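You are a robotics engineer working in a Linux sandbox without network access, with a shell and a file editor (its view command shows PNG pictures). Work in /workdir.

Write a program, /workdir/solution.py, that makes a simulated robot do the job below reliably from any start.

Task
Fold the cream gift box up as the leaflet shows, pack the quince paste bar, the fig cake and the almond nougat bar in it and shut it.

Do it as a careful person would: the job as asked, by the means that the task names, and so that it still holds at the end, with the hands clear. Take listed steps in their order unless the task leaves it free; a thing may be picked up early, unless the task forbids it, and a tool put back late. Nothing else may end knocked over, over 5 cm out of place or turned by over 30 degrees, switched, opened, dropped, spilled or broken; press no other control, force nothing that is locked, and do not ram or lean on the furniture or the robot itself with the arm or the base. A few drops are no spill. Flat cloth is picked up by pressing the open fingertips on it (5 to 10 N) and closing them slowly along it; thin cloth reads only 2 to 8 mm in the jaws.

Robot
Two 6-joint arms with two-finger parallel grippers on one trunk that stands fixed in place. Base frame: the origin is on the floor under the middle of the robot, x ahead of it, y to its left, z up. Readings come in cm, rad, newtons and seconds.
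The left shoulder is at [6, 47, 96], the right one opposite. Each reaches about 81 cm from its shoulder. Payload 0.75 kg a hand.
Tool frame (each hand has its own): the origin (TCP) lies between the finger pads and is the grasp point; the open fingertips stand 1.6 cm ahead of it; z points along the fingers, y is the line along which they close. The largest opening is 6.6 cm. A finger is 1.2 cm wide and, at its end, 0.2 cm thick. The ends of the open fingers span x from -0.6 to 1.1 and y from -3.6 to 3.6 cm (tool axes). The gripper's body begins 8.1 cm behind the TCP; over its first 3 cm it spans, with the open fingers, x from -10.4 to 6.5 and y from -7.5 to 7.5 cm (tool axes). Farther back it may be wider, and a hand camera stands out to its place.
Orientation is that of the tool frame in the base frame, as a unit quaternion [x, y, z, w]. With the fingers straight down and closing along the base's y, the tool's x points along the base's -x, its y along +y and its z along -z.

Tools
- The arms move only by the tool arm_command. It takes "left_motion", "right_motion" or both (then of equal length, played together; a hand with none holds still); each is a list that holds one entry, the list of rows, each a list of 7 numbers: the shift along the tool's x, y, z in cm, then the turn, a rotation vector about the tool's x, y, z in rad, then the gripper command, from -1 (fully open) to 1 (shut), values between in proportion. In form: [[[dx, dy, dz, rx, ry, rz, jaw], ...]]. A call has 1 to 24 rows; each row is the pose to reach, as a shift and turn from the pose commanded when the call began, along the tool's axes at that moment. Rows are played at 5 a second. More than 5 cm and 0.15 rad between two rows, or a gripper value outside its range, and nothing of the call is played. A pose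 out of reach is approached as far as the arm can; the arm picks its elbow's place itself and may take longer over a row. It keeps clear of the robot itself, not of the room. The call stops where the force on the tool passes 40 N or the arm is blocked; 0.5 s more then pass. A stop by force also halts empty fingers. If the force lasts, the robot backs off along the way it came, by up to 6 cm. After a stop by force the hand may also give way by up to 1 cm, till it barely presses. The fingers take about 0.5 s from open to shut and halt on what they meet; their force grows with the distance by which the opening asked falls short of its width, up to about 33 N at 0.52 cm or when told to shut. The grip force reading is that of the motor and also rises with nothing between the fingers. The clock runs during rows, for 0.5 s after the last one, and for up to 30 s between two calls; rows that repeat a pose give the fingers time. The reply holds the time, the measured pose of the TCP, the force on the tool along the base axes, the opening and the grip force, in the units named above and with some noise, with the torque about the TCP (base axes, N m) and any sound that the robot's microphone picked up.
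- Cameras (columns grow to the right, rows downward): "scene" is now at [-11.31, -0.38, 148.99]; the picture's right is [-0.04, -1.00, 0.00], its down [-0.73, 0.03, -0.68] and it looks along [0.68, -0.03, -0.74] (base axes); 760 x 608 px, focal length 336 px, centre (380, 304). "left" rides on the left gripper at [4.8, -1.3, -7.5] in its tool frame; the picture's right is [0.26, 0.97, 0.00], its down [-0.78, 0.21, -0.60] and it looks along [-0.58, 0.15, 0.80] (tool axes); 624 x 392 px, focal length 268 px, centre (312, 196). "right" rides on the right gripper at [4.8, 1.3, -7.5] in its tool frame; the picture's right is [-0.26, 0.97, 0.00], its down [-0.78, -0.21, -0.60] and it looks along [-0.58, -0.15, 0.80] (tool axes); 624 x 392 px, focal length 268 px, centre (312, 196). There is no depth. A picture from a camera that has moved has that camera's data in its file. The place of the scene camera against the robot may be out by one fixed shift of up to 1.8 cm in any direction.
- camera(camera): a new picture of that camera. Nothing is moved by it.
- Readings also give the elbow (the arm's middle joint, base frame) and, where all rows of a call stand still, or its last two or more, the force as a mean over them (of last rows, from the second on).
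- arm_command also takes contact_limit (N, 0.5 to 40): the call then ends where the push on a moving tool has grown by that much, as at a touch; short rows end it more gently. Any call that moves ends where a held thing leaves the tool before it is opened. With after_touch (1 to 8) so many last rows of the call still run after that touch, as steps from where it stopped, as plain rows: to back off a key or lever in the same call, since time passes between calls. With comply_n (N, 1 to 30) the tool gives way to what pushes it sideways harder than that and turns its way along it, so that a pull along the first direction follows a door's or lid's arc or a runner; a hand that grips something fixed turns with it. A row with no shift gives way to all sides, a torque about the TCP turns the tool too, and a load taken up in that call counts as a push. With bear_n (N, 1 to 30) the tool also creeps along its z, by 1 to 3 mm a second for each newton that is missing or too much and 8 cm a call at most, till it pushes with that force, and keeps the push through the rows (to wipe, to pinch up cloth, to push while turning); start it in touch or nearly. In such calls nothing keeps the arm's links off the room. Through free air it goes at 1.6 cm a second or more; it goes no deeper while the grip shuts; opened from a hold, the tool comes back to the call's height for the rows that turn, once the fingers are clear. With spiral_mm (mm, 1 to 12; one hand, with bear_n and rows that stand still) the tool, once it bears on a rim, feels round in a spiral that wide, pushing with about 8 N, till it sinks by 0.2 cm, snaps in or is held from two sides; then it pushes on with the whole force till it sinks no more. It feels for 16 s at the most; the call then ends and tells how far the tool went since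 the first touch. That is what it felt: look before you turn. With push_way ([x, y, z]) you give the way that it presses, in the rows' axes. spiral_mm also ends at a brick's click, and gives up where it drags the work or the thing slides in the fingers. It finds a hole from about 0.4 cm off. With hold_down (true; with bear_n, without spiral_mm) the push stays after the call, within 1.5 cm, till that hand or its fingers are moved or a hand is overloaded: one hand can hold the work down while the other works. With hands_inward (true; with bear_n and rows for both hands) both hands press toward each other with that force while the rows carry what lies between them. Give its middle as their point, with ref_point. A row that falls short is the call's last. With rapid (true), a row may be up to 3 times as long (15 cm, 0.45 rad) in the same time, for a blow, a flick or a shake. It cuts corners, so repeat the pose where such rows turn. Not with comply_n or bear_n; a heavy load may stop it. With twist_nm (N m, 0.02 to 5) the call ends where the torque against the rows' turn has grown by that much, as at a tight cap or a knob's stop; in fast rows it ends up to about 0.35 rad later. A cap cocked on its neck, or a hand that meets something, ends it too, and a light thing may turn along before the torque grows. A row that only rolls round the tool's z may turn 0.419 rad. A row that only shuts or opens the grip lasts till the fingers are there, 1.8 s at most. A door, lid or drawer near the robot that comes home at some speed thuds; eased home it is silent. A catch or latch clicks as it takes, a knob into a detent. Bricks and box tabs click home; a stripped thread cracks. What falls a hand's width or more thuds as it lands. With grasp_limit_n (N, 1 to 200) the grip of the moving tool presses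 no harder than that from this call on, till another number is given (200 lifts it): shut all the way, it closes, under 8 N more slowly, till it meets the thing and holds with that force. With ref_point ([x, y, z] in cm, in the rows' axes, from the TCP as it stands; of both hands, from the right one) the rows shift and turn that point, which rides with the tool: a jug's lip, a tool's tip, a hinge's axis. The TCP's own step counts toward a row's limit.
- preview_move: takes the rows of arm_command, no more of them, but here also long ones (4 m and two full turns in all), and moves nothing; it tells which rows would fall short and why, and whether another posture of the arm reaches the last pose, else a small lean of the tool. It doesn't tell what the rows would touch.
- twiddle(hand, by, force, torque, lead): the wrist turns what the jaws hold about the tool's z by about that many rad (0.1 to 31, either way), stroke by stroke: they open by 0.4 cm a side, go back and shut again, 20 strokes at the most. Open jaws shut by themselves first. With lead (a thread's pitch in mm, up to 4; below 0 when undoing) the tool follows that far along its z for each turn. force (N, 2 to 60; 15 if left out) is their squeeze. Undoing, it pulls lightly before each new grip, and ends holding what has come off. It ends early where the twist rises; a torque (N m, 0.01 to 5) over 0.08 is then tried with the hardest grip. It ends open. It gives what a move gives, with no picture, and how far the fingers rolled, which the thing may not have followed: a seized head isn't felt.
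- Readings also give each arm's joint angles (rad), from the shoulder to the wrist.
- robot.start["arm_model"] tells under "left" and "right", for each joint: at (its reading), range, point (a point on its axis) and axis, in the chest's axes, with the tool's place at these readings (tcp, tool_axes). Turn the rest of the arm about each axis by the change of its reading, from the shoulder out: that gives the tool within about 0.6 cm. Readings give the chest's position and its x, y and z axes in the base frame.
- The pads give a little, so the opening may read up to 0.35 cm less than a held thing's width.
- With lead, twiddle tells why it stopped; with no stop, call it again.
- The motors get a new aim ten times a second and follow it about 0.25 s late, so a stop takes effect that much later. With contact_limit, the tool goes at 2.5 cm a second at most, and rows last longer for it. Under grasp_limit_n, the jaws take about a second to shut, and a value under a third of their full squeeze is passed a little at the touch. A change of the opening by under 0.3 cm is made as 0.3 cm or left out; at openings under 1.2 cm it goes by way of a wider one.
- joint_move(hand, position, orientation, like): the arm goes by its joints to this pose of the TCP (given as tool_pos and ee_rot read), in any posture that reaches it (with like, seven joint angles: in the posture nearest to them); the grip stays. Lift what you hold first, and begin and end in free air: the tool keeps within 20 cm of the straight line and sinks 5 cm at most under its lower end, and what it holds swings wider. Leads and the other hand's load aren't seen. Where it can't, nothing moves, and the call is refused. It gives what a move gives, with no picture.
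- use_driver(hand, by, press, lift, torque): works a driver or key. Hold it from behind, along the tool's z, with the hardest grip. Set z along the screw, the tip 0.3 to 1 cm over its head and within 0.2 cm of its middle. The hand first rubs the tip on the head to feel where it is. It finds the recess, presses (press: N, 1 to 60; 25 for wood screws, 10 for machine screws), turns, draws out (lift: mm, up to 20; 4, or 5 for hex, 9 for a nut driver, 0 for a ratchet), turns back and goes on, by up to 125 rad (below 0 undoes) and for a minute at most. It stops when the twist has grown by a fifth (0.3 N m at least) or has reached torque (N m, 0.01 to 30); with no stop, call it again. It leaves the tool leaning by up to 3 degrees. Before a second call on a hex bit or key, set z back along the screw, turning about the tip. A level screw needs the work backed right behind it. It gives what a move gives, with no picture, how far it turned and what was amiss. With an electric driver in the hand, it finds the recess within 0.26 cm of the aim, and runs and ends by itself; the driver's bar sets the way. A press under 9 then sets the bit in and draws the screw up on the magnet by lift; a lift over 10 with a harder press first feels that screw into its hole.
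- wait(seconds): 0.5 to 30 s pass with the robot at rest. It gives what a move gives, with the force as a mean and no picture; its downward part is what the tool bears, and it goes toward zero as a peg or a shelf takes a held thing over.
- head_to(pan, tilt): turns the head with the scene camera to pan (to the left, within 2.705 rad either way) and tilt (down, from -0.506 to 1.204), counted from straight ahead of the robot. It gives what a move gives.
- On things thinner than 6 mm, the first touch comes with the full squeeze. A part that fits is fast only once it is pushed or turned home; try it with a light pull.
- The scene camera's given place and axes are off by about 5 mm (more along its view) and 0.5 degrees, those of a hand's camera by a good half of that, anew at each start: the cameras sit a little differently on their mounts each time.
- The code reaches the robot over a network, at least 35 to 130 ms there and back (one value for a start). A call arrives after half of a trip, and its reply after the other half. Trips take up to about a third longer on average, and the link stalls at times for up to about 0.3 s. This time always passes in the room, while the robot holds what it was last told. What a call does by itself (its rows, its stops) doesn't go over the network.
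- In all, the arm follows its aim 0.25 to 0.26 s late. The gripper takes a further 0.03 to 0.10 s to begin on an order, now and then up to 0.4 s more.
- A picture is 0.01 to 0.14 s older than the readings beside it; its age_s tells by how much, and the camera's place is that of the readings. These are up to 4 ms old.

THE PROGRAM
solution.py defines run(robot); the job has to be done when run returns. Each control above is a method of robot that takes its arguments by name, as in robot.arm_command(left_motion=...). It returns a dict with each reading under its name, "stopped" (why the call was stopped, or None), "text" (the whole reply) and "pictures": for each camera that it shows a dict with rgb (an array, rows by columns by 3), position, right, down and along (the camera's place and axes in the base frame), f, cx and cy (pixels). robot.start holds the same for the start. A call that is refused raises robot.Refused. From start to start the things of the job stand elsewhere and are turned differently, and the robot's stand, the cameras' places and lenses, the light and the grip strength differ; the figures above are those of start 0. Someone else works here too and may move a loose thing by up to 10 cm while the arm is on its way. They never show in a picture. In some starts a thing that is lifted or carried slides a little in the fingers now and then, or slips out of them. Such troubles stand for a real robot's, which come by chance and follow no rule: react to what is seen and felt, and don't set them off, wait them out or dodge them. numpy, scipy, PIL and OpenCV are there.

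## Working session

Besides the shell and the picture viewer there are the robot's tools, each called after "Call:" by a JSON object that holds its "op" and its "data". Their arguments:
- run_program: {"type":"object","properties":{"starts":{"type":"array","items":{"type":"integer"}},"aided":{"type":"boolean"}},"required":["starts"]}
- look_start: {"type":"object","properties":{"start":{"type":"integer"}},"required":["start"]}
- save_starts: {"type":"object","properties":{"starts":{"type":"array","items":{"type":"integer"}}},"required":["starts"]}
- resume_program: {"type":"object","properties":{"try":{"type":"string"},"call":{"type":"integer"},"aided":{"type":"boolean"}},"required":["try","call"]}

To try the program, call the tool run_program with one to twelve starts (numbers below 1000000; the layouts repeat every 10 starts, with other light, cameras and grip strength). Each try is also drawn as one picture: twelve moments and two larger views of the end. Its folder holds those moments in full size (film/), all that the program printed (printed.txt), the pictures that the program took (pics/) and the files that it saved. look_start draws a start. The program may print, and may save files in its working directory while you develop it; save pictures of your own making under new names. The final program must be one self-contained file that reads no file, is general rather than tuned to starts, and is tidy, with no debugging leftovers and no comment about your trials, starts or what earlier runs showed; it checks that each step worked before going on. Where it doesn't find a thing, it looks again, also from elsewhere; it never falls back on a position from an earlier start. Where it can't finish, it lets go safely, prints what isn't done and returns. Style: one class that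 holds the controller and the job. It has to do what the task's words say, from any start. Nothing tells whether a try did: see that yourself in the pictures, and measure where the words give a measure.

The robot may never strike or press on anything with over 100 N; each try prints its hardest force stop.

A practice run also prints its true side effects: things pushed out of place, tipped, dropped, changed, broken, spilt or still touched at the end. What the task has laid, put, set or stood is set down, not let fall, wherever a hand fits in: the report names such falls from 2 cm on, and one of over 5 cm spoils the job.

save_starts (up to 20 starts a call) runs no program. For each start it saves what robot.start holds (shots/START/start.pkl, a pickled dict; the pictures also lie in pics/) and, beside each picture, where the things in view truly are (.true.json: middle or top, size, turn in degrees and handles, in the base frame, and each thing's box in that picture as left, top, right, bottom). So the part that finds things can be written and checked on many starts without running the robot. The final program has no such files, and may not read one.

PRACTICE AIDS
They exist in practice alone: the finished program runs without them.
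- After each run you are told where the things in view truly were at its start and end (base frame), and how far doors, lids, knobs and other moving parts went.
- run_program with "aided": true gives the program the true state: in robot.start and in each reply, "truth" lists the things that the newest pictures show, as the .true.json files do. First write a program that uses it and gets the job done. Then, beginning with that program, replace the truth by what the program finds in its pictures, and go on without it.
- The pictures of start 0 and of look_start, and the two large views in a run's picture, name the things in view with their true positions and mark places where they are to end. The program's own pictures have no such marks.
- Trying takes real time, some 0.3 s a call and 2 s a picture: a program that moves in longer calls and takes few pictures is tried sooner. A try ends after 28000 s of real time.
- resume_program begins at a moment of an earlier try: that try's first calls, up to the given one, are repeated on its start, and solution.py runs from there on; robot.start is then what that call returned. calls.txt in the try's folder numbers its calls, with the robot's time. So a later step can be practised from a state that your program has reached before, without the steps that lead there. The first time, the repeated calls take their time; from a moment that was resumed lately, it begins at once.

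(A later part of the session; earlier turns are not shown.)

```bash
cd /workdir; wc -l src/*.py dev/*.py | tail -50; cat src/a_head.py
```

```text
    17 dev/s10.py
    14 dev/s11.py
     8 dev/s12.py
     6 dev/s13.py
     3 dev/s14.py
     7 dev/s15.py
     6 dev/s16.py
     9 dev/s17.py
     5 dev/s18.py
     2 dev/s19.py
    24 dev/s2.py
     2 dev/s20.py
    11 dev/s21.py
     4 dev/s22.py
     2 dev/s23.py
     2 dev/s24.py
     2 dev/s25.py
     4 dev/s26.py
     2 dev/s27.py
    27 dev/s3.py
    25 dev/s4.py
    28 dev/s5.py
     8 dev/s6.py
     4 dev/s7.py
     6 dev/s8.py
    10 dev/s9.py
     6 dev/sc.py
    14 dev/scan.py
    36 dev/scan2.py
     3 dev/side.py
    19 dev/stiff.py
    26 dev/t1.py
    35 dev/t10.py
    10 dev/t11.py
    24 dev/t12.py
    17 dev/t13.py
    14 dev/t14.py
    32 dev/t2.py
    19 dev/t3.py
    21 dev/t4.py
    32 dev/t5.py
    10 dev/t6.py
    24 dev/t7.py
    13 dev/t8.py
    13 dev/t9.py
     7 dev/tips.py
     7 dev/tr.py
    38 dev/vis0.py
    12 dev/z.py
  3209 total
"""Folds a roll-end gift box from its flat blank, packs three sweets in it and shuts it.

Lengths are in cm, angles in degrees (joint angles in rad), forces in N. The box frame has its
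origin on the table under the middle of the box's floor, u to the right, v to the lid, z up.
"""
import itertools

import cv2
import numpy as np
from scipy.ndimage import gaussian_filter, map_coordinates
from scipy.optimize import least_squares
from scipy.spatial.transform import Rotation

HANDS = {"left": -1, "right": 1}
OTHER = {"left": "right", "right": "left"}
UP = np.array([0.0, 0.0, 1.0])


class Failure(Exception):
    """A step of the job could not be done."""


class OutOfReach(Failure):
    """An arm cannot take the pose asked of it."""


def unit(v):
    return np.asarray(v, float) / np.linalg.norm(v)


def wrap(angle, period=360.0):
    return (angle + period / 2) % period - period / 2


def cosd(angle):
    return np.cos(np.radians(angle))


def sind(angle):
    return np.sin(np.radians(angle))


def rx(angle):
    c, s = cosd(angle), sind(angle)
    return np.array([[1, 0, 0], [0, c, -s], [0, s, c]])


def ry(angle):
    c, s = cosd(angle), sind(angle)
    return np.array([[c, 0, s], [0, 1, 0], [-s, 0, c]])


def rz(angle):
    c, s = cosd(angle), sind(angle)
    return np.array([[c, -s, 0], [s, c, 0], [0, 0, 1]])


def from_rotvec(v):
    return cv2.Rodrigues(np.array(v, float))[0]


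def to_rotvec(matrix):
    return Rotation.from_matrix(matrix).as_rotvec()


# ---------------------------------------------------------------------------------------- arms

SHOULDER = np.array([6.0, -47.0, 96.0])
MIRROR = np.diag([1.0, -1.0, 1.0])
FINGERS_DOWN = np.diag([-1.0, 1.0, -1.0])
FLANGE = np.array([[0.0, 0, 1], [0, 1, 0], [-1, 0, 0]])
TIP = np.array([0.36, 0.0, 1.6])  # midway between the fingertips, in the tool frame
OPEN = 6.6
HAND_CORNERS = np.array([(x, y, z) for x, reach, z in ((-10.4, 2.3, -9.5), (-2.8, 7.5, -8.1), (2.5, 7.5, -8.1), (6.5, 2.4, -7.2))
                         for y in (-reach, reach)])
JOINT_LAG = np.array([0.002, 0.0135, 0.007, 0.003, 0.003, 0.003])  # friction over stiffness
JOINT_SAG = np.array([0.0, 0.013, -0.006, 0.0, 0.005, 0.0])
JOINT_STIFFNESS = np.array([85.0, 280.0, 270.0, 45.0, 100.0, 15.0])  # N m / rad


def lean(azimuth, elevation, roll=0.0):
    """Tool axes with the wrist in this direction from the fingertips; at roll 0 the jaws are level."""
    return rz(azimuth + 180) @ ry(elevation - 90) @ FINGERS_DOWN @ rz(roll)


def forward(hand, q):
    """Fingertip point and tool axes at these joint angles."""
    a = np.degrees(q)
    upper = rz(a[0]) @ ry(a[1])
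    fore = upper @ ry(a[2] - 90)
    axes = fore @ rx(a[3]) @ ry(a[4]) @ rx(a[5]) @ FLANGE
    tip = SHOULDER + upper @ [6, 0, 30] + fore @ [30, 0, 0] + axes @ (TIP + [0, 0, 20])
    return (MIRROR @ tip, MIRROR @ axes @ MIRROR) if hand == "left" else (tip, axes)


def inverse(hand, tip, axes):
    """Joint angles for this fingertip point and these tool axes."""
    if hand == "left":
        tip, axes = MIRROR @ tip, MIRROR @ axes @ MIRROR
    wrist = tip - axes @ (TIP + [0, 0, 20]) - SHOULDER
    upper, fore, crook = np.hypot(6, 30), 30.0, np.arctan2(6, 30)
    if np.linalg.norm(wrist) > 59.9:
        raise OutOfReach(f"the {hand} arm is too short")
    bend = np.arccos((wrist @ wrist - upper ** 2 - fore ** 2) / (2 * upper * fore))
    waist = np.arctan2(wrist[1], wrist[0])
    shoulder = (np.arctan2(np.hypot(*wrist[:2]), wrist[2]) - crook
                - np.arctan2(fore * np.sin(bend), upper + fore * np.cos(bend)))
    local = (rz(np.degrees(waist)) @ ry(np.degrees(shoulder + bend + crook) - 90)).T @ axes
    pitch = np.arccos(np.clip(local[0, 2], -1, 1))
    twist = np.arctan2(local[1, 2], -local[2, 2])
    jaws = (rx(np.degrees(twist)) @ ry(np.degrees(pitch))).T @ local[:, 1]
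    roll = np.arctan2(jaws[2], jaws[1])
    if shoulder > 1.17 or not 0.1 < pitch < 2.12 or max(abs(twist), abs(roll)) > 2.95:
        raise OutOfReach(f"a joint of the {hand} arm is at its limit: {np.round([shoulder, twist, pitch, roll], 2)}")
    return np.array([waist, shoulder, bend + crook, twist, pitch, roll])


def command_row(start, end, jaw):
    """The row of an arm command that leads from one (tip, axes) to another."""
    shift = start[1].T @ (end[0] - end[1] @ TIP - start[0]) + TIP
    return np.r_[shift, to_rotvec(start[1].T @ end[1]), np.clip(1 - 2 * jaw / OPEN, -1, 1)].tolist()


def within_row(hand, start, end):
    """The joint angles as far from start toward end as one row may go."""
    row = command_row(forward(hand, start), forward(hand, end), 0.0)
    return start + (end - start) / max(1.0, np.linalg.norm(row[:3]) / 4.8, np.linalg.norm(row[3:6]) / 0.143)


def levers(hand, q):
    """For each joint, how the fingertip point moves per radian."""
    tip = forward(hand, q)[0]
    return np.array([forward(hand, q + 1e-5 * e)[0] - tip for e in np.eye(6)]) / 1e-5


# ----------------------------------------------------------------------------------------- box

CARD = 0.3
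HALF_DEPTH = 5.75
LID_HINGE = np.array([0.0, 5.8, 5.43])
FRONT = np.array([0.0, -1.0, 0.0])


def both_halves(points):
    return points + [(-u, v) for u, v in points[::-1]]


def make_panels():
    """Each panel's parent, a point on its crease, the way outward from it, and its flat outline."""
    panels = {
        "floor": (None, (0, 0), (1, 0), both_halves([(10.33, -5.75), (10.33, 5.75)])),
        "front": ("floor", (0, -5.75), (0, -1), both_halves([(9.98, -11.05), (9.98, -5.75)])),
        "back": ("floor", (0, 5.75), (0, 1), both_halves([(9.98, 5.75), (9.98, 11.03)])),
        "lid": ("back", (0, 11.03), (0, 1), both_halves([(9.2, 11.03), (9.2, 22.2)])),
        "tuck": ("lid", (0, 22.2), (0, 1), both_halves([(8.85, 22.2), (8.85, 25.2), (8.3, 26.4), (7.0, 26.95)])),
    }
    ear = [(9.98, 5.95), (15.0, 5.95), (15.5, 6.2), (15.5, 9.3), (12.8, 10.7), (9.98, 10.95)]
    for hand, side in HANDS.items():
        for name, parent, outline in (
                ("front ear", "front", [(u, -v) for u, v in ear]),
                ("back ear", "back", ear),
                ("outer", "floor", [(10.33, -5.75), (15.64, -5.75), (15.64, 5.75), (10.33, 5.75)]),
                ("top", f"{hand} outer", [(15.64, -5.6), (16.3, -5.6), (16.3, 5.6), (15.64, 5.6)]),
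                ("inner", f"{hand} top", [(16.3, -5.45), (21.6, -5.3), (21.6, 5.3), (16.3, 5.45)]),
                ("wing", "lid", [(9.2, 11.1), (11.2, 12.2), (13.0, 14.6), (13.8, 17.2), (13.8, 20.3), (9.2, 21.6)])):
            panels[f"{hand} {name}"] = (parent, (side * outline[0][0], 0), (side, 0),
                                        [(side * u, v) for u, v in outline])
    return {name: (parent, np.array([*point, CARD / 2]), np.array([*way, 0.0]),
                   np.array([(u, v, CARD / 2) for u, v in outline]))
            for name, (parent, point, way, outline) in panels.items()}


PANELS = make_panels()


def panel_frames(folds):
    """For each panel, the turn and shift that take its flat points to where these folds put them."""
    frames = {None: (np.eye(3), np.zeros(3))}
    for name, (parent, point, way, _) in PANELS.items():
        turn, shift = frames[parent]
        fold = from_rotvec(np.array([way[1], -way[0], 0]) * np.radians(folds.get(name, 0.0)))
        frames[name] = (turn @ fold, shift + turn @ (point - fold @ point))
    return frames


def rim_samples(outline, spacing=0.4):
    """Points along a convex outline, with the edge's direction and its outward normal at each."""
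    rows = []
    for a, b in zip(outline, np.roll(outline, -1, 0)):
        count = int(np.linalg.norm(b - a) / spacing)
        normal = np.cross(unit(b - a), UP)
        normal *= np.sign(normal @ (a - outline.mean(0)))
        rows += [(a + (b - a) * (k + 0.5) / count, unit(b - a), normal) for k in range(count)]
    return np.array(rows)


RIMS = {name: rim_samples(panel[3]) for name, panel in PANELS.items()}
RIM_OWNER = np.concatenate([np.full(len(rim), k) for k, rim in enumerate(RIMS.values())])
RIM = np.concatenate(list(RIMS.values()))


def folded(folds, points, owners):
    """Flat points of the blank, each on the panel with that number, after folding."""
    frames = panel_frames(folds)
    turns = np.array([frames[name][0] for name in PANELS])
    shifts = np.array([frames[name][1] for name in PANELS])
    return np.einsum("nij,nj->ni", turns[owners], points) + shifts[owners]


# ------------------------------------------------------------------------------------ pictures

# outlines of the two fingertips as the right hand's camera sees them, in the tool frame
FINGER_OUTLINES = np.array([[(0.6, 4.15, 1.62), (0.88, 3.3, 1.62), (-0.16, 3.3, 1.62), (-1.21, 3.68, 1.62)],
                            [(0.6, -4.37, 1.62), (0.88, -3.3, 1.62), (-0.16, -3.3, 1.62), (-1.3, -4.04, 1.62)]])


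def project(view, pose, points):
    """Pixels of these points for a camera at this pose (position, axes); nan behind the camera."""
    d = (points - pose[0]) @ pose[1]
    depth = np.where(d[..., 2:] > 1.0, d[..., 2:], np.nan)
    return view["centre"] + view["f"] * d[..., :2] / depth


def on_plane(view, pose, pixels, height):
    """The points at this height that these pixels show; far away for pixels above the horizon."""
    rays = (pixels - view["centre"]) / view["f"] @ pose[1][:, :2].T + pose[1][:, 2]
    return pose[0] + rays * (height - pose[0][2]) / np.minimum(rays[..., 2:], -1e-3)


def sample(image, pixels):
    pixels = np.nan_to_num(pixels, nan=-9.0)
    return map_coordinates(image, [pixels[..., 1], pixels[..., 0]], order=1, cval=0.0)


def silhouette(view, pose, folds):
    """Mask of the pixels that the card covers."""
    mask = np.zeros(view["blue"].shape, np.uint8)
    frames = panel_frames(folds)
    for name, panel in PANELS.items():
        turn, shift = frames[name]
        corners = np.concatenate([panel[3] + CARD / 2 * UP, panel[3] - CARD / 2 * UP]) @ turn.T + shift
        pixels = project(view, pose, corners)
        if np.isfinite(pixels).all():
            cv2.fillConvexPoly(mask, cv2.convexHull(np.int32(pixels * 16)), 1, shift=4)
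    return mask


def match_rim(view, pose, folds, reach):
    """Finds the card's edge against the table within reach pixels of where it is expected.

    Returns the flat points that were found, their panels, their pixels and the edge's normals.
    """
    def seen(points):
        return project(view, pose, folded(folds, points, RIM_OWNER))

    middle = seen(RIM[:, 0])
    normal = (seen(RIM[:, 0] + 0.05 * RIM[:, 1]) - middle)[:, ::-1] * [1, -1]
    normal /= np.linalg.norm(normal, axis=1, keepdims=True) + 1e-9
    normal *= np.sign(((seen(RIM[:, 0] + 0.05 * RIM[:, 2]) - middle) * normal).sum(1))[:, None]
    face = np.sign(((seen(RIM[:, 0] + 0.05 * UP) - middle) * normal).sum(1))
    points = RIM[:, 0] + np.nan_to_num(face)[:, None] * CARD / 2 * UP
    pixels = seen(points)
    covered = silhouette(view, pose, folds).astype(np.float32)
    keep = np.isfinite(pixels + normal).all(1)
    keep &= (sample(covered, pixels + 2 * normal) < 0.3) & (sample(covered, pixels + 4 * normal) < 0.3)
    points, owners, pixels, normal = points[keep], RIM_OWNER[keep], pixels[keep], normal[keep]

    steps = np.arange(-reach - 3, reach + 3.1, 0.5)
    line = pixels[:, None] + normal[:, None] * steps[:, None]
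    blue, card, wood = (sample(view[key], line) for key in ("blue", "card", "wood"))
    drop = (blue[:, 4:-8] - blue[:, 8:-4]) * (card[:, :-12] > 0.5) * (wood[:, 12:] > 0.5)
    best = np.argmax(drop * np.exp(-0.5 * (steps[6:-6] / reach) ** 2), 1).clip(1, drop.shape[1] - 2)
    before, peak, after = (drop[np.arange(len(best)), best + k] for k in (-1, 0, 1))
    offset = steps[6:-6][best] + 0.5 * np.clip(0.5 * (before - after) / np.minimum(before - 2 * peak + after, -1e-3), -1, 1)
    good = peak > 14
    return points[good], owners[good], (pixels + normal * offset[:, None])[good], normal[good]


def edge_support(view, slopes, pose, folds, names):
    """How much of the rim of these panels, and of those that hang on them, lies on edges in the picture."""
    family = set(names)
    for child, panel in PANELS.items():
        family |= {child} if panel[0] in family else set()
    own = np.isin(RIM_OWNER, [k for k, panel in enumerate(PANELS) if panel in family])
    first, second = (project(view, pose, folded(folds, RIM[own, 0] + k * RIM[own, 1], RIM_OWNER[own])) for k in (0, 0.4))
    along = np.nan_to_num(second - first)
    length = np.linalg.norm(along, axis=1)
    normal = along[:, ::-1] * [1, -1] / (length[:, None] + 1e-9)
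    reach = 2 if view["camera"] in HANDS else 1
    right, down = (sample(slope, first[:, None] + normal[:, None] * np.arange(-reach, reach + 1)[:, None])
                   for slope in slopes)
    across = abs(right * normal[:, :1] + down * normal[:, 1:]) - 0.5 * abs(right * normal[:, 1:] - down * normal[:, :1])
    return (across.max(1) / 0.04).clip(0, 1) @ np.minimum(length, 1)


def align(views, state, spread, reaches):
    """Fits the parameters x so that the card's outline lies on its edges in all the views.

    state(x) gives the cameras' poses in the box frame and the folds; spread is how far each
    parameter may well be from zero. Returns x, its covariance and the number of edge points that fit.
    """
    x = np.zeros(len(spread))
    prior = np.diag(1 / np.square(spread))
    information, fitting = prior, 0
    for reach in reaches:
        poses, folds = state(x)
        matches = [match_rim(view, pose, folds, reach) for view, pose in zip(views, poses)]

        def errors(y):
            poses, folds = state(y)
            return np.nan_to_num(np.concatenate([
                ((project(view, pose, folded(folds, points, owners)) - pixels) * normal).sum(1)
                for view, pose, (points, owners, pixels, normal) in zip(views, poses, matches)]))

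        error = errors(x)
        slopes = np.column_stack([(errors(x + 1e-3 * s * e) - error) / (1e-3 * s)
                                  for s, e in zip(spread, np.eye(len(x)))])
        for _ in range(5):
            weight = 0.2 / ((0.2 * reach) ** 2 + error ** 2)
            information = slopes.T @ (slopes * weight[:, None]) + prior
            step = -np.linalg.solve(information, slopes.T @ (weight * error) + prior @ x)
            x, error = x + step, error + slopes @ step
        fitting = int((abs(error) < 1.0).sum())
    return x, np.linalg.inv(information), fitting


def find_finger(view, pixels):
    """How far a fingertip's outline lies in the picture from these pixels."""
    points, normals = [], []
    for a, b in zip(pixels, pixels[1:]):
        normal = unit((b - a)[::-1] * [1, -1])
        normals += [normal * np.sign(normal @ (a - pixels.mean(0)))] * 12
        points += list(a + (b - a) * np.linspace(0.1, 0.9, 12)[:, None])
    points, normals = np.array(points), np.array(normals)
    shift = np.zeros(2)
    for span, step in ((24, 1.0), (1.2, 0.15)):
        grid = shift + np.array(list(itertools.product(np.arange(-span, span + 0.01, step), repeat=2)))
        inside, outside = (sample(view["red"], grid[:, None] + points + k * normals) for k in (-1, 1))
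        dark = sample(view["red"], grid[:, None] + points - 4 * normals) < 70
        shift = grid[np.argmax((np.sqrt((outside - inside).clip(0)) * dark).sum(1))]
    return shift


# ------------------------------------------------------------------------------------- packets

WRAPPERS = {"quince paste bar": (0.585, 0.304, 0.111), "fig cake": (0.385, 0.23, 0.385),
            "almond nougat bar": (0.308, 0.452, 0.24)}  # shares of red, green and blue
PACKET = np.array([7.8, 4.2, 2.1])


def grasp_height(axes):
    """How far over the table the fingertips' middle has to be, so that the lower one keeps off it."""
    return 0.8 + 0.6 * abs(axes[2, 1])


def match_packet(view, pose, name, middle, span, cell, yaws):
    """Looks for a packet's top, a white label in a frame of its wrapper's colour, within span of this point.

    Returns how well it fits, and the x, y and yaw at which it fits best.
    """
    half, reach = int(6 / cell), int((span + 6) / cell)
    x, y = np.mgrid[-reach:reach + 1, -reach:reach + 1] * cell
    pixels = project(view, pose, middle + np.dstack([x, y, 0 * x]))
    rgb = np.dstack([sample(view[key], pixels) for key in ("red", "green", "blue")])
    light = rgb.sum(2)
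    wrapper, white = (np.clip(1.6 - np.linalg.norm(rgb / (light[..., None] + 1) - colour, axis=2) / 0.06, 0, 1)
                      for colour in (WRAPPERS[name], 1 / 3))
    layers = np.float32(np.dstack([wrapper, white * np.clip(light / 200 - 0.7, 0, 1)]))
    x, y = np.mgrid[-half:half + 1, -half:half + 1] * cell
    best = (0.0, None)
    for yaw in yaws:
        along, across = abs(x * cosd(yaw) + y * sind(yaw)), abs(y * cosd(yaw) - x * sind(yaw))
        top, label = (np.clip(np.minimum(part * PACKET[0] - along, part * PACKET[1] - across) / cell + 0.5, 0, 1)
                      for part in (0.5, 0.35))
        round_it = np.maximum(along - PACKET[0] / 2, across - PACKET[1] / 2) > 1.4
        frame, label, round_it = (mask / mask.sum() for mask in (top - label, label, round_it))
        shape = np.float32(np.dstack([frame + 0.2 * label - round_it, 0.8 * label - 0.6 * frame - 0.2 * round_it]))
        _, score, _, (column, row) = cv2.minMaxLoc(cv2.matchTemplate(layers, shape, cv2.TM_CCORR))
        if score > best[0]:
            best = (score, np.array([*(middle[:2] + (np.array([row, column]) + half - reach) * cell), yaw]))
    return best
```

```bash
cd /workdir; cat src/b_core.py
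```

```text
def to_table(view, pose, height, key, cell=0.5):
    """A layer of the view as a map of the plane at this height: rows along x, columns along y."""
    x, y = np.meshgrid(np.arange(*MAP_X, cell), np.arange(*MAP_Y, cell), indexing="ij")
    return sample(view[key], project(view, pose, np.stack([x, y, np.full_like(x, height)], -1)))


MAP_X, MAP_Y = (-10.0, 95.0), (-70.0, 70.0)
PRESS_POINTS = [np.array([side * u, v, CARD]) for side in (-1, 1) for u, v in (
    (19, 0), (13, 0), (12.7, -8.3), (12.7, 8.3), (11.3, 18), (6, 24.5), (7, -8.4), (7, 13), (7, 0))]
BLANK_MIDDLE = np.array([0.0, 6.0, 0.0])
HOLD_FORCE = 17.0
SLOTS = (-5.4, 0.0, 5.4)  # u of the packets in the box
ASIDE = np.array([22.0, -3.0, 15.0])  # where a hand is clear of the box, in the box frame


class BoxPacker:
    """Drives both arms and does the job."""

    def __init__(self, robot):
        self.robot = robot
        self.reading = robot.start
        self.offset = {hand: np.zeros(6) for hand in HANDS}  # true joint angles less the readings
        self.mount_error = {camera: np.zeros(6) for camera in (*HANDS, "scene")}
        self.white = {}
        self.goal, self.aim, self.way, self.push, self.jaw = {}, {}, {}, {}, {}
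        for hand in HANDS:
            self.resync(hand)
            self.jaw[hand] = self.width(hand)
        self.sightings, self.fingertips, self.stations = [], [], []
        self.origin, self.yaw, self.folds = np.zeros(3), 0.0, {}
        self.clicks, self.latched, self.ready = 0, set(), False

    # ------------------------------------------------------------------------------------ motion

    def joints(self, hand):
        return np.array(self.reading[f"{hand}_joint angles"])[[0, 1, 3, 4, 5, 6]]

    def width(self, hand):
        return self.reading[f"{hand}_gripper_width"]

    def where(self, hand):
        return forward(hand, self.joints(hand) + self.offset[hand])

    def resync(self, hand):
        """Takes the arm's measured posture as its commanded one, as the robot does after a stop."""
        self.goal[hand] = self.joints(hand) + self.offset[hand]
        self.aim[hand] = self.joints(hand) - JOINT_SAG
        self.way[hand], self.push[hand] = np.zeros(6), np.zeros(3)

    def rows(self, hand, waypoints, step):
        """Straight lines through the waypoints (tip, axes, jaw, push), cut into rows; None keeps a value."""
        last = [*forward(hand, self.goal[hand]), self.jaw[hand], self.push[hand]]
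        rows = []
        for waypoint in waypoints:
            tip, axes, jaw, push = [old if new is None else np.asarray(new, float)
                                    for old, new in itertools.zip_longest(last, waypoint)]
            turn = to_rotvec(last[1].T @ axes)
            count = int(np.ceil(max(1, np.linalg.norm(tip - last[0]) / step - 1e-6, np.linalg.norm(turn) / 0.11,
                                    np.linalg.norm(push - last[3]) / 5)))
            for part in np.arange(1, count + 1) / count:
                q = inverse(hand, last[0] + part * (tip - last[0]), last[1] @ from_rotvec(part * turn))
                rows.append((q, last[2] + part * (jaw - last[2]), last[3] + part * (push - last[3])))
            last = [tip, axes, jaw, push]
        return rows

    def joint_rows(self, hand, tip, axes, jaw):
        """Rows for a straight flight in which the wrist's joints turn evenly, so that it cannot flip."""
        start, end = self.goal[hand], inverse(hand, tip, axes)
        first = last = forward(hand, start)
        rows, q = [], start
        for part in np.linspace(0, 1, 300)[1:-1]:
            q = q + (end - start) / 299
            q[:3] += np.linalg.solve(levers(hand, q)[:3].T, first[0] + part * (tip - first[0]) - forward(hand, q)[0])
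            pose = forward(hand, q)
            if np.linalg.norm(pose[0] - last[0]) > 3.0 or np.linalg.norm(to_rotvec(last[1].T @ pose[1])) > 0.1:
                rows.append((q, jaw, np.zeros(3)))
                last = pose
        return rows + [(end, jaw, np.zeros(3))]

    def play(self, paths, hold=0, settle=False, **options):
        """Plays rows on one arm or both, leading each joint by its friction; False after a stop."""
        length = max(map(len, paths.values())) + hold
        for first in range(0, length, 24):
            motions = {}
            for hand, path in paths.items():
                start, motion = forward(hand, self.aim[hand]), []
                for k in range(first, min(first + 24, length)):
                    q, jaw, push = path[min(k, len(path) - 1)]
                    self.way[hand] = np.clip(self.way[hand] + (q - self.goal[hand]) / 0.002, -1, 1)
                    self.aim[hand] = within_row(hand, self.aim[hand], q - self.offset[hand] - JOINT_SAG + JOINT_LAG * self.way[hand]
                                                + levers(hand, q) @ push / 100 / JOINT_STIFFNESS)
                    self.goal[hand], self.jaw[hand], self.push[hand] = q, float(jaw), push
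                    motion.append(command_row(start, forward(hand, self.aim[hand]), jaw))
                motions[f"{hand}_motion"] = [motion]
            try:
                self.reading = self.robot.arm_command(**motions, **options)
            except self.robot.Refused as refusal:
                raise Failure(f"a move was refused: {refusal}") from refusal
            self.clicks += self.reading["text"].partition("heard:")[2].count("click")
            if self.reading["stopped"] or "out of reach" in self.reading["text"]:
                for hand in paths:
                    self.resync(hand)
                return False
        if settle:
            for hand in paths:
                error = self.joints(hand) + self.offset[hand] - self.goal[hand]
                self.aim[hand] = self.aim[hand] + 0.7 * error * (abs(self.way[hand]) > 0.99)
        return True

    def can_follow(self, hand, postures):
        """Asks the robot whether the arm can pass through these joint angles without meeting the robot itself."""
        postures = [*np.linspace(self.goal[hand], postures[0], 7)[1:-1], *postures]
        motion = [command_row(forward(hand, self.aim[hand]), forward(hand, q - self.offset[hand] - JOINT_SAG), OPEN)
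                  for q in postures]
        try:
            return "fall short" not in self.robot.preview_move(**{f"{hand}_motion": [motion]})["text"]
        except self.robot.Refused:
            return False

    def move(self, hand, *waypoints, step=3.0, **options):
        return self.play({hand: self.rows(hand, waypoints, step)}, **options)

    def touch(self, hand, *waypoints, **options):
        """A move that has to reach its end."""
        if not self.move(hand, *waypoints, **options):
            raise Failure(f"the {hand} hand was stopped")

    def move_both(self, waypoints, step=3.0, **options):
        """Moves the hands together, so that they pass each of their waypoints at the same time."""
        return self.play({hand: self.rows(hand, points, step) for hand, points in waypoints.items()}, **options)

    def fly(self, targets):
        """Takes hands through free air to (tip, axes, jaw)."""
        paths = {}
        for hand, target in targets.items():
            try:
                paths[hand] = self.rows(hand, [target], 3.5)
                if abs(np.diff([self.goal[hand]] + [row[0] for row in paths[hand]], axis=0)).max() > 0.3:
                    raise OutOfReach("the wrist would flip")
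            except OutOfReach:
                paths[hand] = self.joint_rows(hand, *target[:3])
        if not self.play(paths, hold=1, settle=True):
            raise Failure("an arm was stopped on its way")

    def at(self, point):
        return self.origin + rz(self.yaw) @ point

    def pose(self, hand, point, axes, jaw=0.0, finger=(0, 0, 0), push=(0, 0, 0)):
        """A waypoint from values in the box frame, given as for the right hand and mirrored for the left.

        The point is midway between the fingertips, or on the one that lies more in the direction finger.
        """
        flip = rz(self.yaw) @ np.diag([HANDS[hand], 1.0, 1.0])
        tip = point - axes[:, 1] * np.sign(axes[:, 1] @ finger) * jaw / 2
        return self.origin + flip @ tip, flip @ axes @ np.diag([1.0, HANDS[hand], 1.0]), jaw, flip @ push

    def room_pose(self, hand, point, azimuth, elevation, roll=0.0):
        """The same from values in the base frame, with the height counted from the table."""
        flip = MIRROR if hand == "left" else np.eye(3)
        return flip @ point + self.origin[2] * UP, flip @ lean(azimuth, elevation, roll) @ flip

    def park(self):
        self.fly({hand: (*self.room_pose(hand, (27, -41, 99 - self.origin[2]), -160, 85), OPEN) for hand in HANDS})

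    # ------------------------------------------------------------------------------------ seeing

    def take(self, camera):
        """A new picture, white-balanced and split into the layers that the searches use."""
        picture = self.robot.camera(camera=camera)["pictures"][camera]
        rgb = gaussian_filter(picture["rgb"].astype(np.float32), (0.7, 0.7, 0))
        bright = (rgb[..., 0] > 150) & (rgb[..., 2] > 0.64 * rgb[..., 0])
        if camera not in self.white and bright.sum() > 3000:
            self.white[camera] = np.median(rgb[bright], 0)
        red, green, blue = np.moveaxis(rgb * 205 / self.white.get(camera, np.array([210, 200, 180])), -1, 0)
        axes = Rotation.from_matrix(np.column_stack([picture[key] for key in ("right", "down", "along")])).as_matrix()
        view = {"camera": camera, "f": picture["f"], "centre": np.array([picture["cx"], picture["cy"]]) - 0.5,
                "mount": (np.array(picture["position"]), axes), "q": None,
                "red": red, "green": green, "blue": blue,
                "card": np.float32((blue > 0.66 * red) & (red > 78) & (green > 0.8 * red)),
                "wood": np.float32((blue < 0.6 * red) & (red > 40) & (green < 0.88 * red))}
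        if camera in HANDS:
            view["q"] = self.joints(camera)
            tip, tool = forward(camera, view["q"])
            view["mount"] = (tool.T @ (view["mount"][0] - tip) + TIP, tool.T @ axes)
        return view

    @staticmethod
    def mounted(view, error):
        return view["mount"][0] + error[:3], view["mount"][1] @ from_rotvec(error[3:])

    def camera_pose(self, view, offset=None, mount_error=None):
        """Where the camera truly was, in the base frame."""
        camera = view["camera"]
        position, axes = self.mounted(view, (mount_error or self.mount_error)[camera])
        if camera not in HANDS:
            return position, axes
        tip, tool = forward(camera, view["q"] + (offset or self.offset)[camera])
        return tip + tool @ (position - TIP), tool @ axes

    @staticmethod
    def in_box_frame(pose, origin, yaw):
        return rz(-yaw) @ (pose[0] - origin), rz(-yaw) @ pose[1]

    def search_blank(self, view):
        """Looks for the flat blank's shape all over the table, and for the table's height by its size."""
        pose, best = self.camera_pose(view), (0.0, None, None)
        heights = [self.origin[2]] if self.stations else np.arange(66.0, 84.0, 2.0)
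        shapes = {}
        for yaw in range(-180, 180, 4):
            shape = np.zeros((65, 65), np.uint8)
            for panel in PANELS.values():
                cv2.fillConvexPoly(shape, np.int32(((panel[3] @ rz(yaw).T)[:, 1::-1] + 32) * 16), 1, shift=4)
            ring = cv2.dilate(shape, np.ones((7, 7), np.uint8)) - shape
            shapes[yaw] = np.float32(shape / shape.sum() - ring / ring.sum())
        for height in heights:
            signs = np.float32(to_table(view, pose, height, "card", 1.0) - to_table(view, pose, height, "wood", 1.0))
            for yaw, shape in shapes.items():
                _, score, _, (column, row) = cv2.minMaxLoc(cv2.matchTemplate(signs, shape, cv2.TM_CCORR))
                if score > best[0]:
                    best = (score, np.array([MAP_X[0] + row + 32, MAP_Y[0] + column + 32, height]), yaw)
        if best[0] < 0.85:
            return False
        _, self.origin, self.yaw = best
        return self.track([view], reaches=(6, 4, 3, 2), slack=2.0) > 60

    def track(self, views, free=(), reaches=(12, 8, 5, 3, 2), slack=1.0):
        """Refines the box's place and the folds named in free; returns how many edge points agree."""
        cameras = [self.camera_pose(view) for view in views]

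        def unpack(x):
            return (self.origin + [x[0], x[1], 0], self.yaw + x[2],
                    {**self.folds, **{name: self.folds.get(name, 0.0) + d for name, d in zip(free, x[3:])}})

        def state(x):
            origin, yaw, folds = unpack(x)
            return [self.in_box_frame(camera, origin, yaw) for camera in cameras], folds

        x, _, fitting = align(views, state, np.r_[slack, slack, 3 * slack, [6.0] * len(free)], reaches)
        self.origin, self.yaw, self.folds = unpack(x)
        return fitting

    def sight(self, view):
        """Notes where the camera stood against the flat blank, and where it saw the fingertips."""
        position, axes = self.in_box_frame(self.camera_pose(view), self.origin, self.yaw)
        own = view["camera"] in HANDS

        def state(x):
            return [(position + x[:3], from_rotvec(x[3:]) @ axes)], {}

        spread = [1.0] * 3 + [0.06] * 3 if own else [3.0] * 3 + [0.04] * 3
        x, covariance, fitting = align([view], state, np.array(spread),
                                       (35, 25, 15, 8, 5, 3, 2) if own else (6, 4, 3, 2))
        note = {key: view[key] for key in ("camera", "q", "mount", "f", "centre")}
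        if fitting > 45:
            noise = np.diag(np.square([0.05] * 3 + [0.002] * 3)) if own else 0.0
            self.sightings.append({**note, "pose": state(x)[0][0], "station": len(self.stations) - 1,
                                   "weight": np.linalg.inv(np.linalg.cholesky(covariance + noise))})
        if own and self.width(view["camera"]) > OPEN - 0.1:
            for outline in FINGER_OUTLINES * [1, HANDS[view["camera"]], 1]:
                pixels = project(view, view["mount"], outline)
                self.fingertips.append({**note, "point": outline[1:3].mean(0), "pixel": find_finger(view, pixels)
                                        + project(view, view["mount"], outline[1:3].mean(0))})

    def calibrate(self):
        """Fits joint offsets, camera mounts, table height and the blank's places to all the sightings."""
        spread = np.r_[[0.04] * 12, ([0.25] * 3 + [0.005] * 3) * 2, [1.2] * 3 + [0.009] * 3]

        def unpack(x):
            return (dict(zip(HANDS, x[:12].reshape(2, 6))), dict(zip(self.mount_error, x[12:30].reshape(3, 6))),
                    x[30], x[31:].reshape(-1, 3))

        def errors(x):
            offset, mount_error, height, stations = unpack(x)
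            rows = [x[:30] / spread]
            for note in self.sightings:
                bx, by, yaw = stations[note["station"]]
                position, axes = self.in_box_frame(self.camera_pose(note, offset, mount_error), [bx, by, height], yaw)
                rows.append(note["weight"] @ np.r_[position - note["pose"][0], to_rotvec(axes @ note["pose"][1].T)])
            for note in self.fingertips:
                mount = self.mounted(note, mount_error[note["camera"]])
                rows.append((project(note, mount, note["point"]) - note["pixel"]) / 1.5)
            return np.concatenate(rows)

        start = np.r_[np.ravel(list(self.offset.values())), np.ravel(list(self.mount_error.values())),
                      self.origin[2], np.ravel(self.stations)]
        fit = least_squares(errors, start, loss="soft_l1", f_scale=2.0, x_scale="jac", max_nfev=30)
        offset, self.mount_error, height, stations = unpack(fit.x)
        for hand in HANDS:
            self.goal[hand] = self.goal[hand] + offset[hand] - self.offset[hand]
        self.offset, self.stations = offset, list(stations)
        self.origin, self.yaw = np.array([*stations[-1][:2], height]), stations[-1][2]
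        return fit

    def find_blank(self):
        """Finds the flat blank in the scene camera, moving the arms out of the way if need be."""
        for attempt in range(3):
            view = self.take("scene")
            if self.search_blank(view):
                return view
            self.fly({hand: (*self.room_pose(hand, (26, -44, 99 + 3 * attempt - self.origin[2]), -170, 85), OPEN) for hand in HANDS})
        raise Failure("the flat box is not to be seen")

    def survey(self, poses):
        """Takes pictures of the blank from these poses of both hands and calibrates the robot with them."""
        for _ in range(3):
            view = self.find_blank()
            origin, yaw, count = self.origin, self.yaw, len(self.sightings)
            self.stations.append(np.array([*origin[:2], yaw]))
            self.sight(view)
            for pose in poses:
                self.fly({hand: (*self.room_pose(hand, *pose), OPEN) for hand in HANDS})
                for hand in HANDS:
                    self.sight(self.take(hand))
            self.park()
            self.find_blank()
            if np.linalg.norm(self.origin - origin) < 0.3 and abs(wrap(self.yaw - yaw)) < 1.0:
                return self.calibrate()
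            del self.sightings[count:], self.stations[-1]
        raise Failure("the box does not lie still")

    def map_table(self, view):
        """Notes the part of the table that is seen to be there, and where the things at its back begin."""
        pose = self.camera_pose(view)
        wood = np.uint8((to_table(view, pose, self.origin[2], "wood", 1.0) > 0.5) & (abs(np.arange(*MAP_Y)) < 48))
        _, labels, stats, _ = cv2.connectedComponentsWithStats(cv2.morphologyEx(wood, cv2.MORPH_OPEN, np.ones((3, 3))))
        areas = stats[1:, cv2.CC_STAT_AREA]
        rows, columns = np.nonzero(np.isin(labels, 1 + np.flatnonzero(areas > 0.25 * areas.max())))
        self.table = cv2.convexHull(np.float32(np.c_[rows + MAP_X[0], columns + MAP_Y[0]]))
        blank = silhouette(view, self.in_box_frame(pose, self.origin, self.yaw), self.folds)
        view["other"] = view["card"] * (1 - cv2.dilate(blank, np.ones((7, 7), np.uint8)))
        x = np.arange(*MAP_X, 0.5)
        middle = abs(np.arange(*MAP_Y, 0.5)) < 25
        blocked = (to_table(view, pose, self.origin[2], "other")[:, middle] > 0.5).sum(1) > 16
        self.far = x[np.argmax((blocked & (x > 50)) | (x > 80))]

    # ------------------------------------------------------------------------- moving the blank

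    def work_place(self):
        """Origin and yaw for the box, lid away from the robot; the flat blank lies a little askew, to leave room for the hand."""
        x = max(37.0, self.table[..., 0].min() + 8.5)
        if self.folds.get("back", 0) > 30:
            return np.array([x + 0.5, 0.0, self.origin[2]]), -90.0
        if self.folds.get("front", 0) > 22:
            return np.array([min(self.far - 28.0, x - 0.5), -1.0, self.origin[2]]), -90.0
        return np.array([min(self.far - 28.8, x - 0.5), 2.0, self.origin[2]]), -76.0

    def blank_path(self, middle, turn, count):
        """The blank's origin and yaw while its middle goes straight to this place and it turns so far."""
        start = self.at(BLANK_MIDDLE)
        return [(start + part * (middle - start) - rz(self.yaw + part * turn) @ BLANK_MIDDLE, self.yaw + part * turn)
                for part in np.linspace(0, 1, count)]

    def plan_drag(self, middle, turn):
        """The two points, as far apart as can be, by which the hands can take the blank along that path."""
        path = self.blank_path(middle, turn, 4)
        farthest = [(origin + RIM[::4, 0] @ rz(yaw).T)[:, 0].max() for origin, yaw in path]
        if max(farthest) > max(self.far - 1.0, farthest[0] + 0.1):
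            return None
        tracks = {hand: [] for hand in HANDS}
        for hand, point in itertools.product(HANDS, PRESS_POINTS):
            track = np.array([origin + rz(yaw) @ point for origin, yaw in path])
            try:
                for tip in track:
                    inverse(hand, tip, self.drag_axes(hand))
            except OutOfReach:
                continue
            if all(tip[0] > 28 and cv2.pointPolygonTest(self.table, tuple(map(float, tip[:2])), True) > 1 for tip in track):
                tracks[hand].append((point, track))
        pairs = [(np.linalg.norm(a - b), {"left": a, "right": b})
                 for (a, left), (b, right) in itertools.product(tracks["left"], tracks["right"])
                 if (left - right)[:, 1].min() > 9]
        apart, points = max(pairs, key=lambda pair: pair[0], default=(0, None))
        return points if apart > 22 or abs(turn) < 15 else None

    def drag_axes(self, hand):
        return self.room_pose(hand, (0, 0, 0), -112, 58)[1]

    def drag(self, points, middle, turn):
        """Presses two fingertips on the blank and slides it over the table."""
        path = self.blank_path(middle, turn, 9)
        tracks = {hand: np.array([origin + rz(yaw) @ point for origin, yaw in path]) + 0.3 * UP
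                  for hand, point in points.items()}
        self.fly({hand: (track[0] + 7 * UP, self.drag_axes(hand), 0.0) for hand, track in tracks.items()})
        self.move_both({hand: [(track[0] + 1.5 * UP,)] for hand, track in tracks.items()}, step=1.5, settle=True)
        self.move_both({hand: [(track[0],), (None, None, None, -10 * UP)] for hand, track in tracks.items()}, step=0.5)
        pace = max(np.linalg.norm(np.diff(track, axis=0), axis=1).max() for track in tracks.values())
        paths = {}
        for hand, track in tracks.items():
            fine = np.array([np.interp(np.linspace(0, 8, int(8 * pace) + 4), range(9), c) for c in track.T]).T
            paths[hand] = [(b, None, None, 5 * (b - a) / (np.linalg.norm(b - a) + 0.05) - 10 * UP)
                           for a, b in zip(fine, fine[1:])]
        self.play({hand: [(inverse(hand, tip, self.drag_axes(hand)), 0.0, push) for tip, _, _, push in path]
                   for hand, path in paths.items()}, hold=1)
        self.move_both({hand: [(self.where(hand)[0], None, None, np.zeros(3)), (self.where(hand)[0] + 7 * UP,)]
                        for hand in HANDS}, step=2.0)
        self.origin, self.yaw = path[-1]

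    def place_blank(self):
        """Slides and turns the flat blank to where both arms can work on it, with its lid away from the robot."""
        for _ in range(12):
            self.map_table(self.find_blank())
            origin, yaw = self.work_place()
            goal, needed = origin + rz(yaw) @ BLANK_MIDDLE, wrap(yaw - self.yaw)
            pivot = np.array([min(self.far - 26.5, 43.0), 0.0, self.origin[2]])
            if abs(needed) < 4 and np.linalg.norm(self.origin - origin) < 1.5:
                return
            for limit in (60, 48, 36, 24, 12, 0):
                turn = np.clip(needed, -limit, limit)
                middle = goal if turn == needed else pivot
                points = self.plan_drag(middle, turn)
                if points:
                    self.drag(points, middle, turn)
                    self.park()
                    break
        raise Failure("the flat box could not be brought into place")

    def prepare(self):
        self.robot.head_to(pan=0.0, tilt=0.95)
        self.park()
        self.survey([((36, -14, 20), -130, 85, 0), ((42, -15, 16), -100, 62, 35), ((33, -13, 17), -130, 60, 80)])
        self.map_table(self.find_blank())
        self.mark("surveyed")
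        self.clear_room()
        self.mark("cleared")
        self.place_blank()
        self.survey([((38, -17, 9), -90, 35, 90), ((48, -14, 11), -90, 45, 90), ((36, -11, 11), -110, 65, 0),
                     ((38, -12, 13), -150, 55, 60)])
        self.ready = True
```

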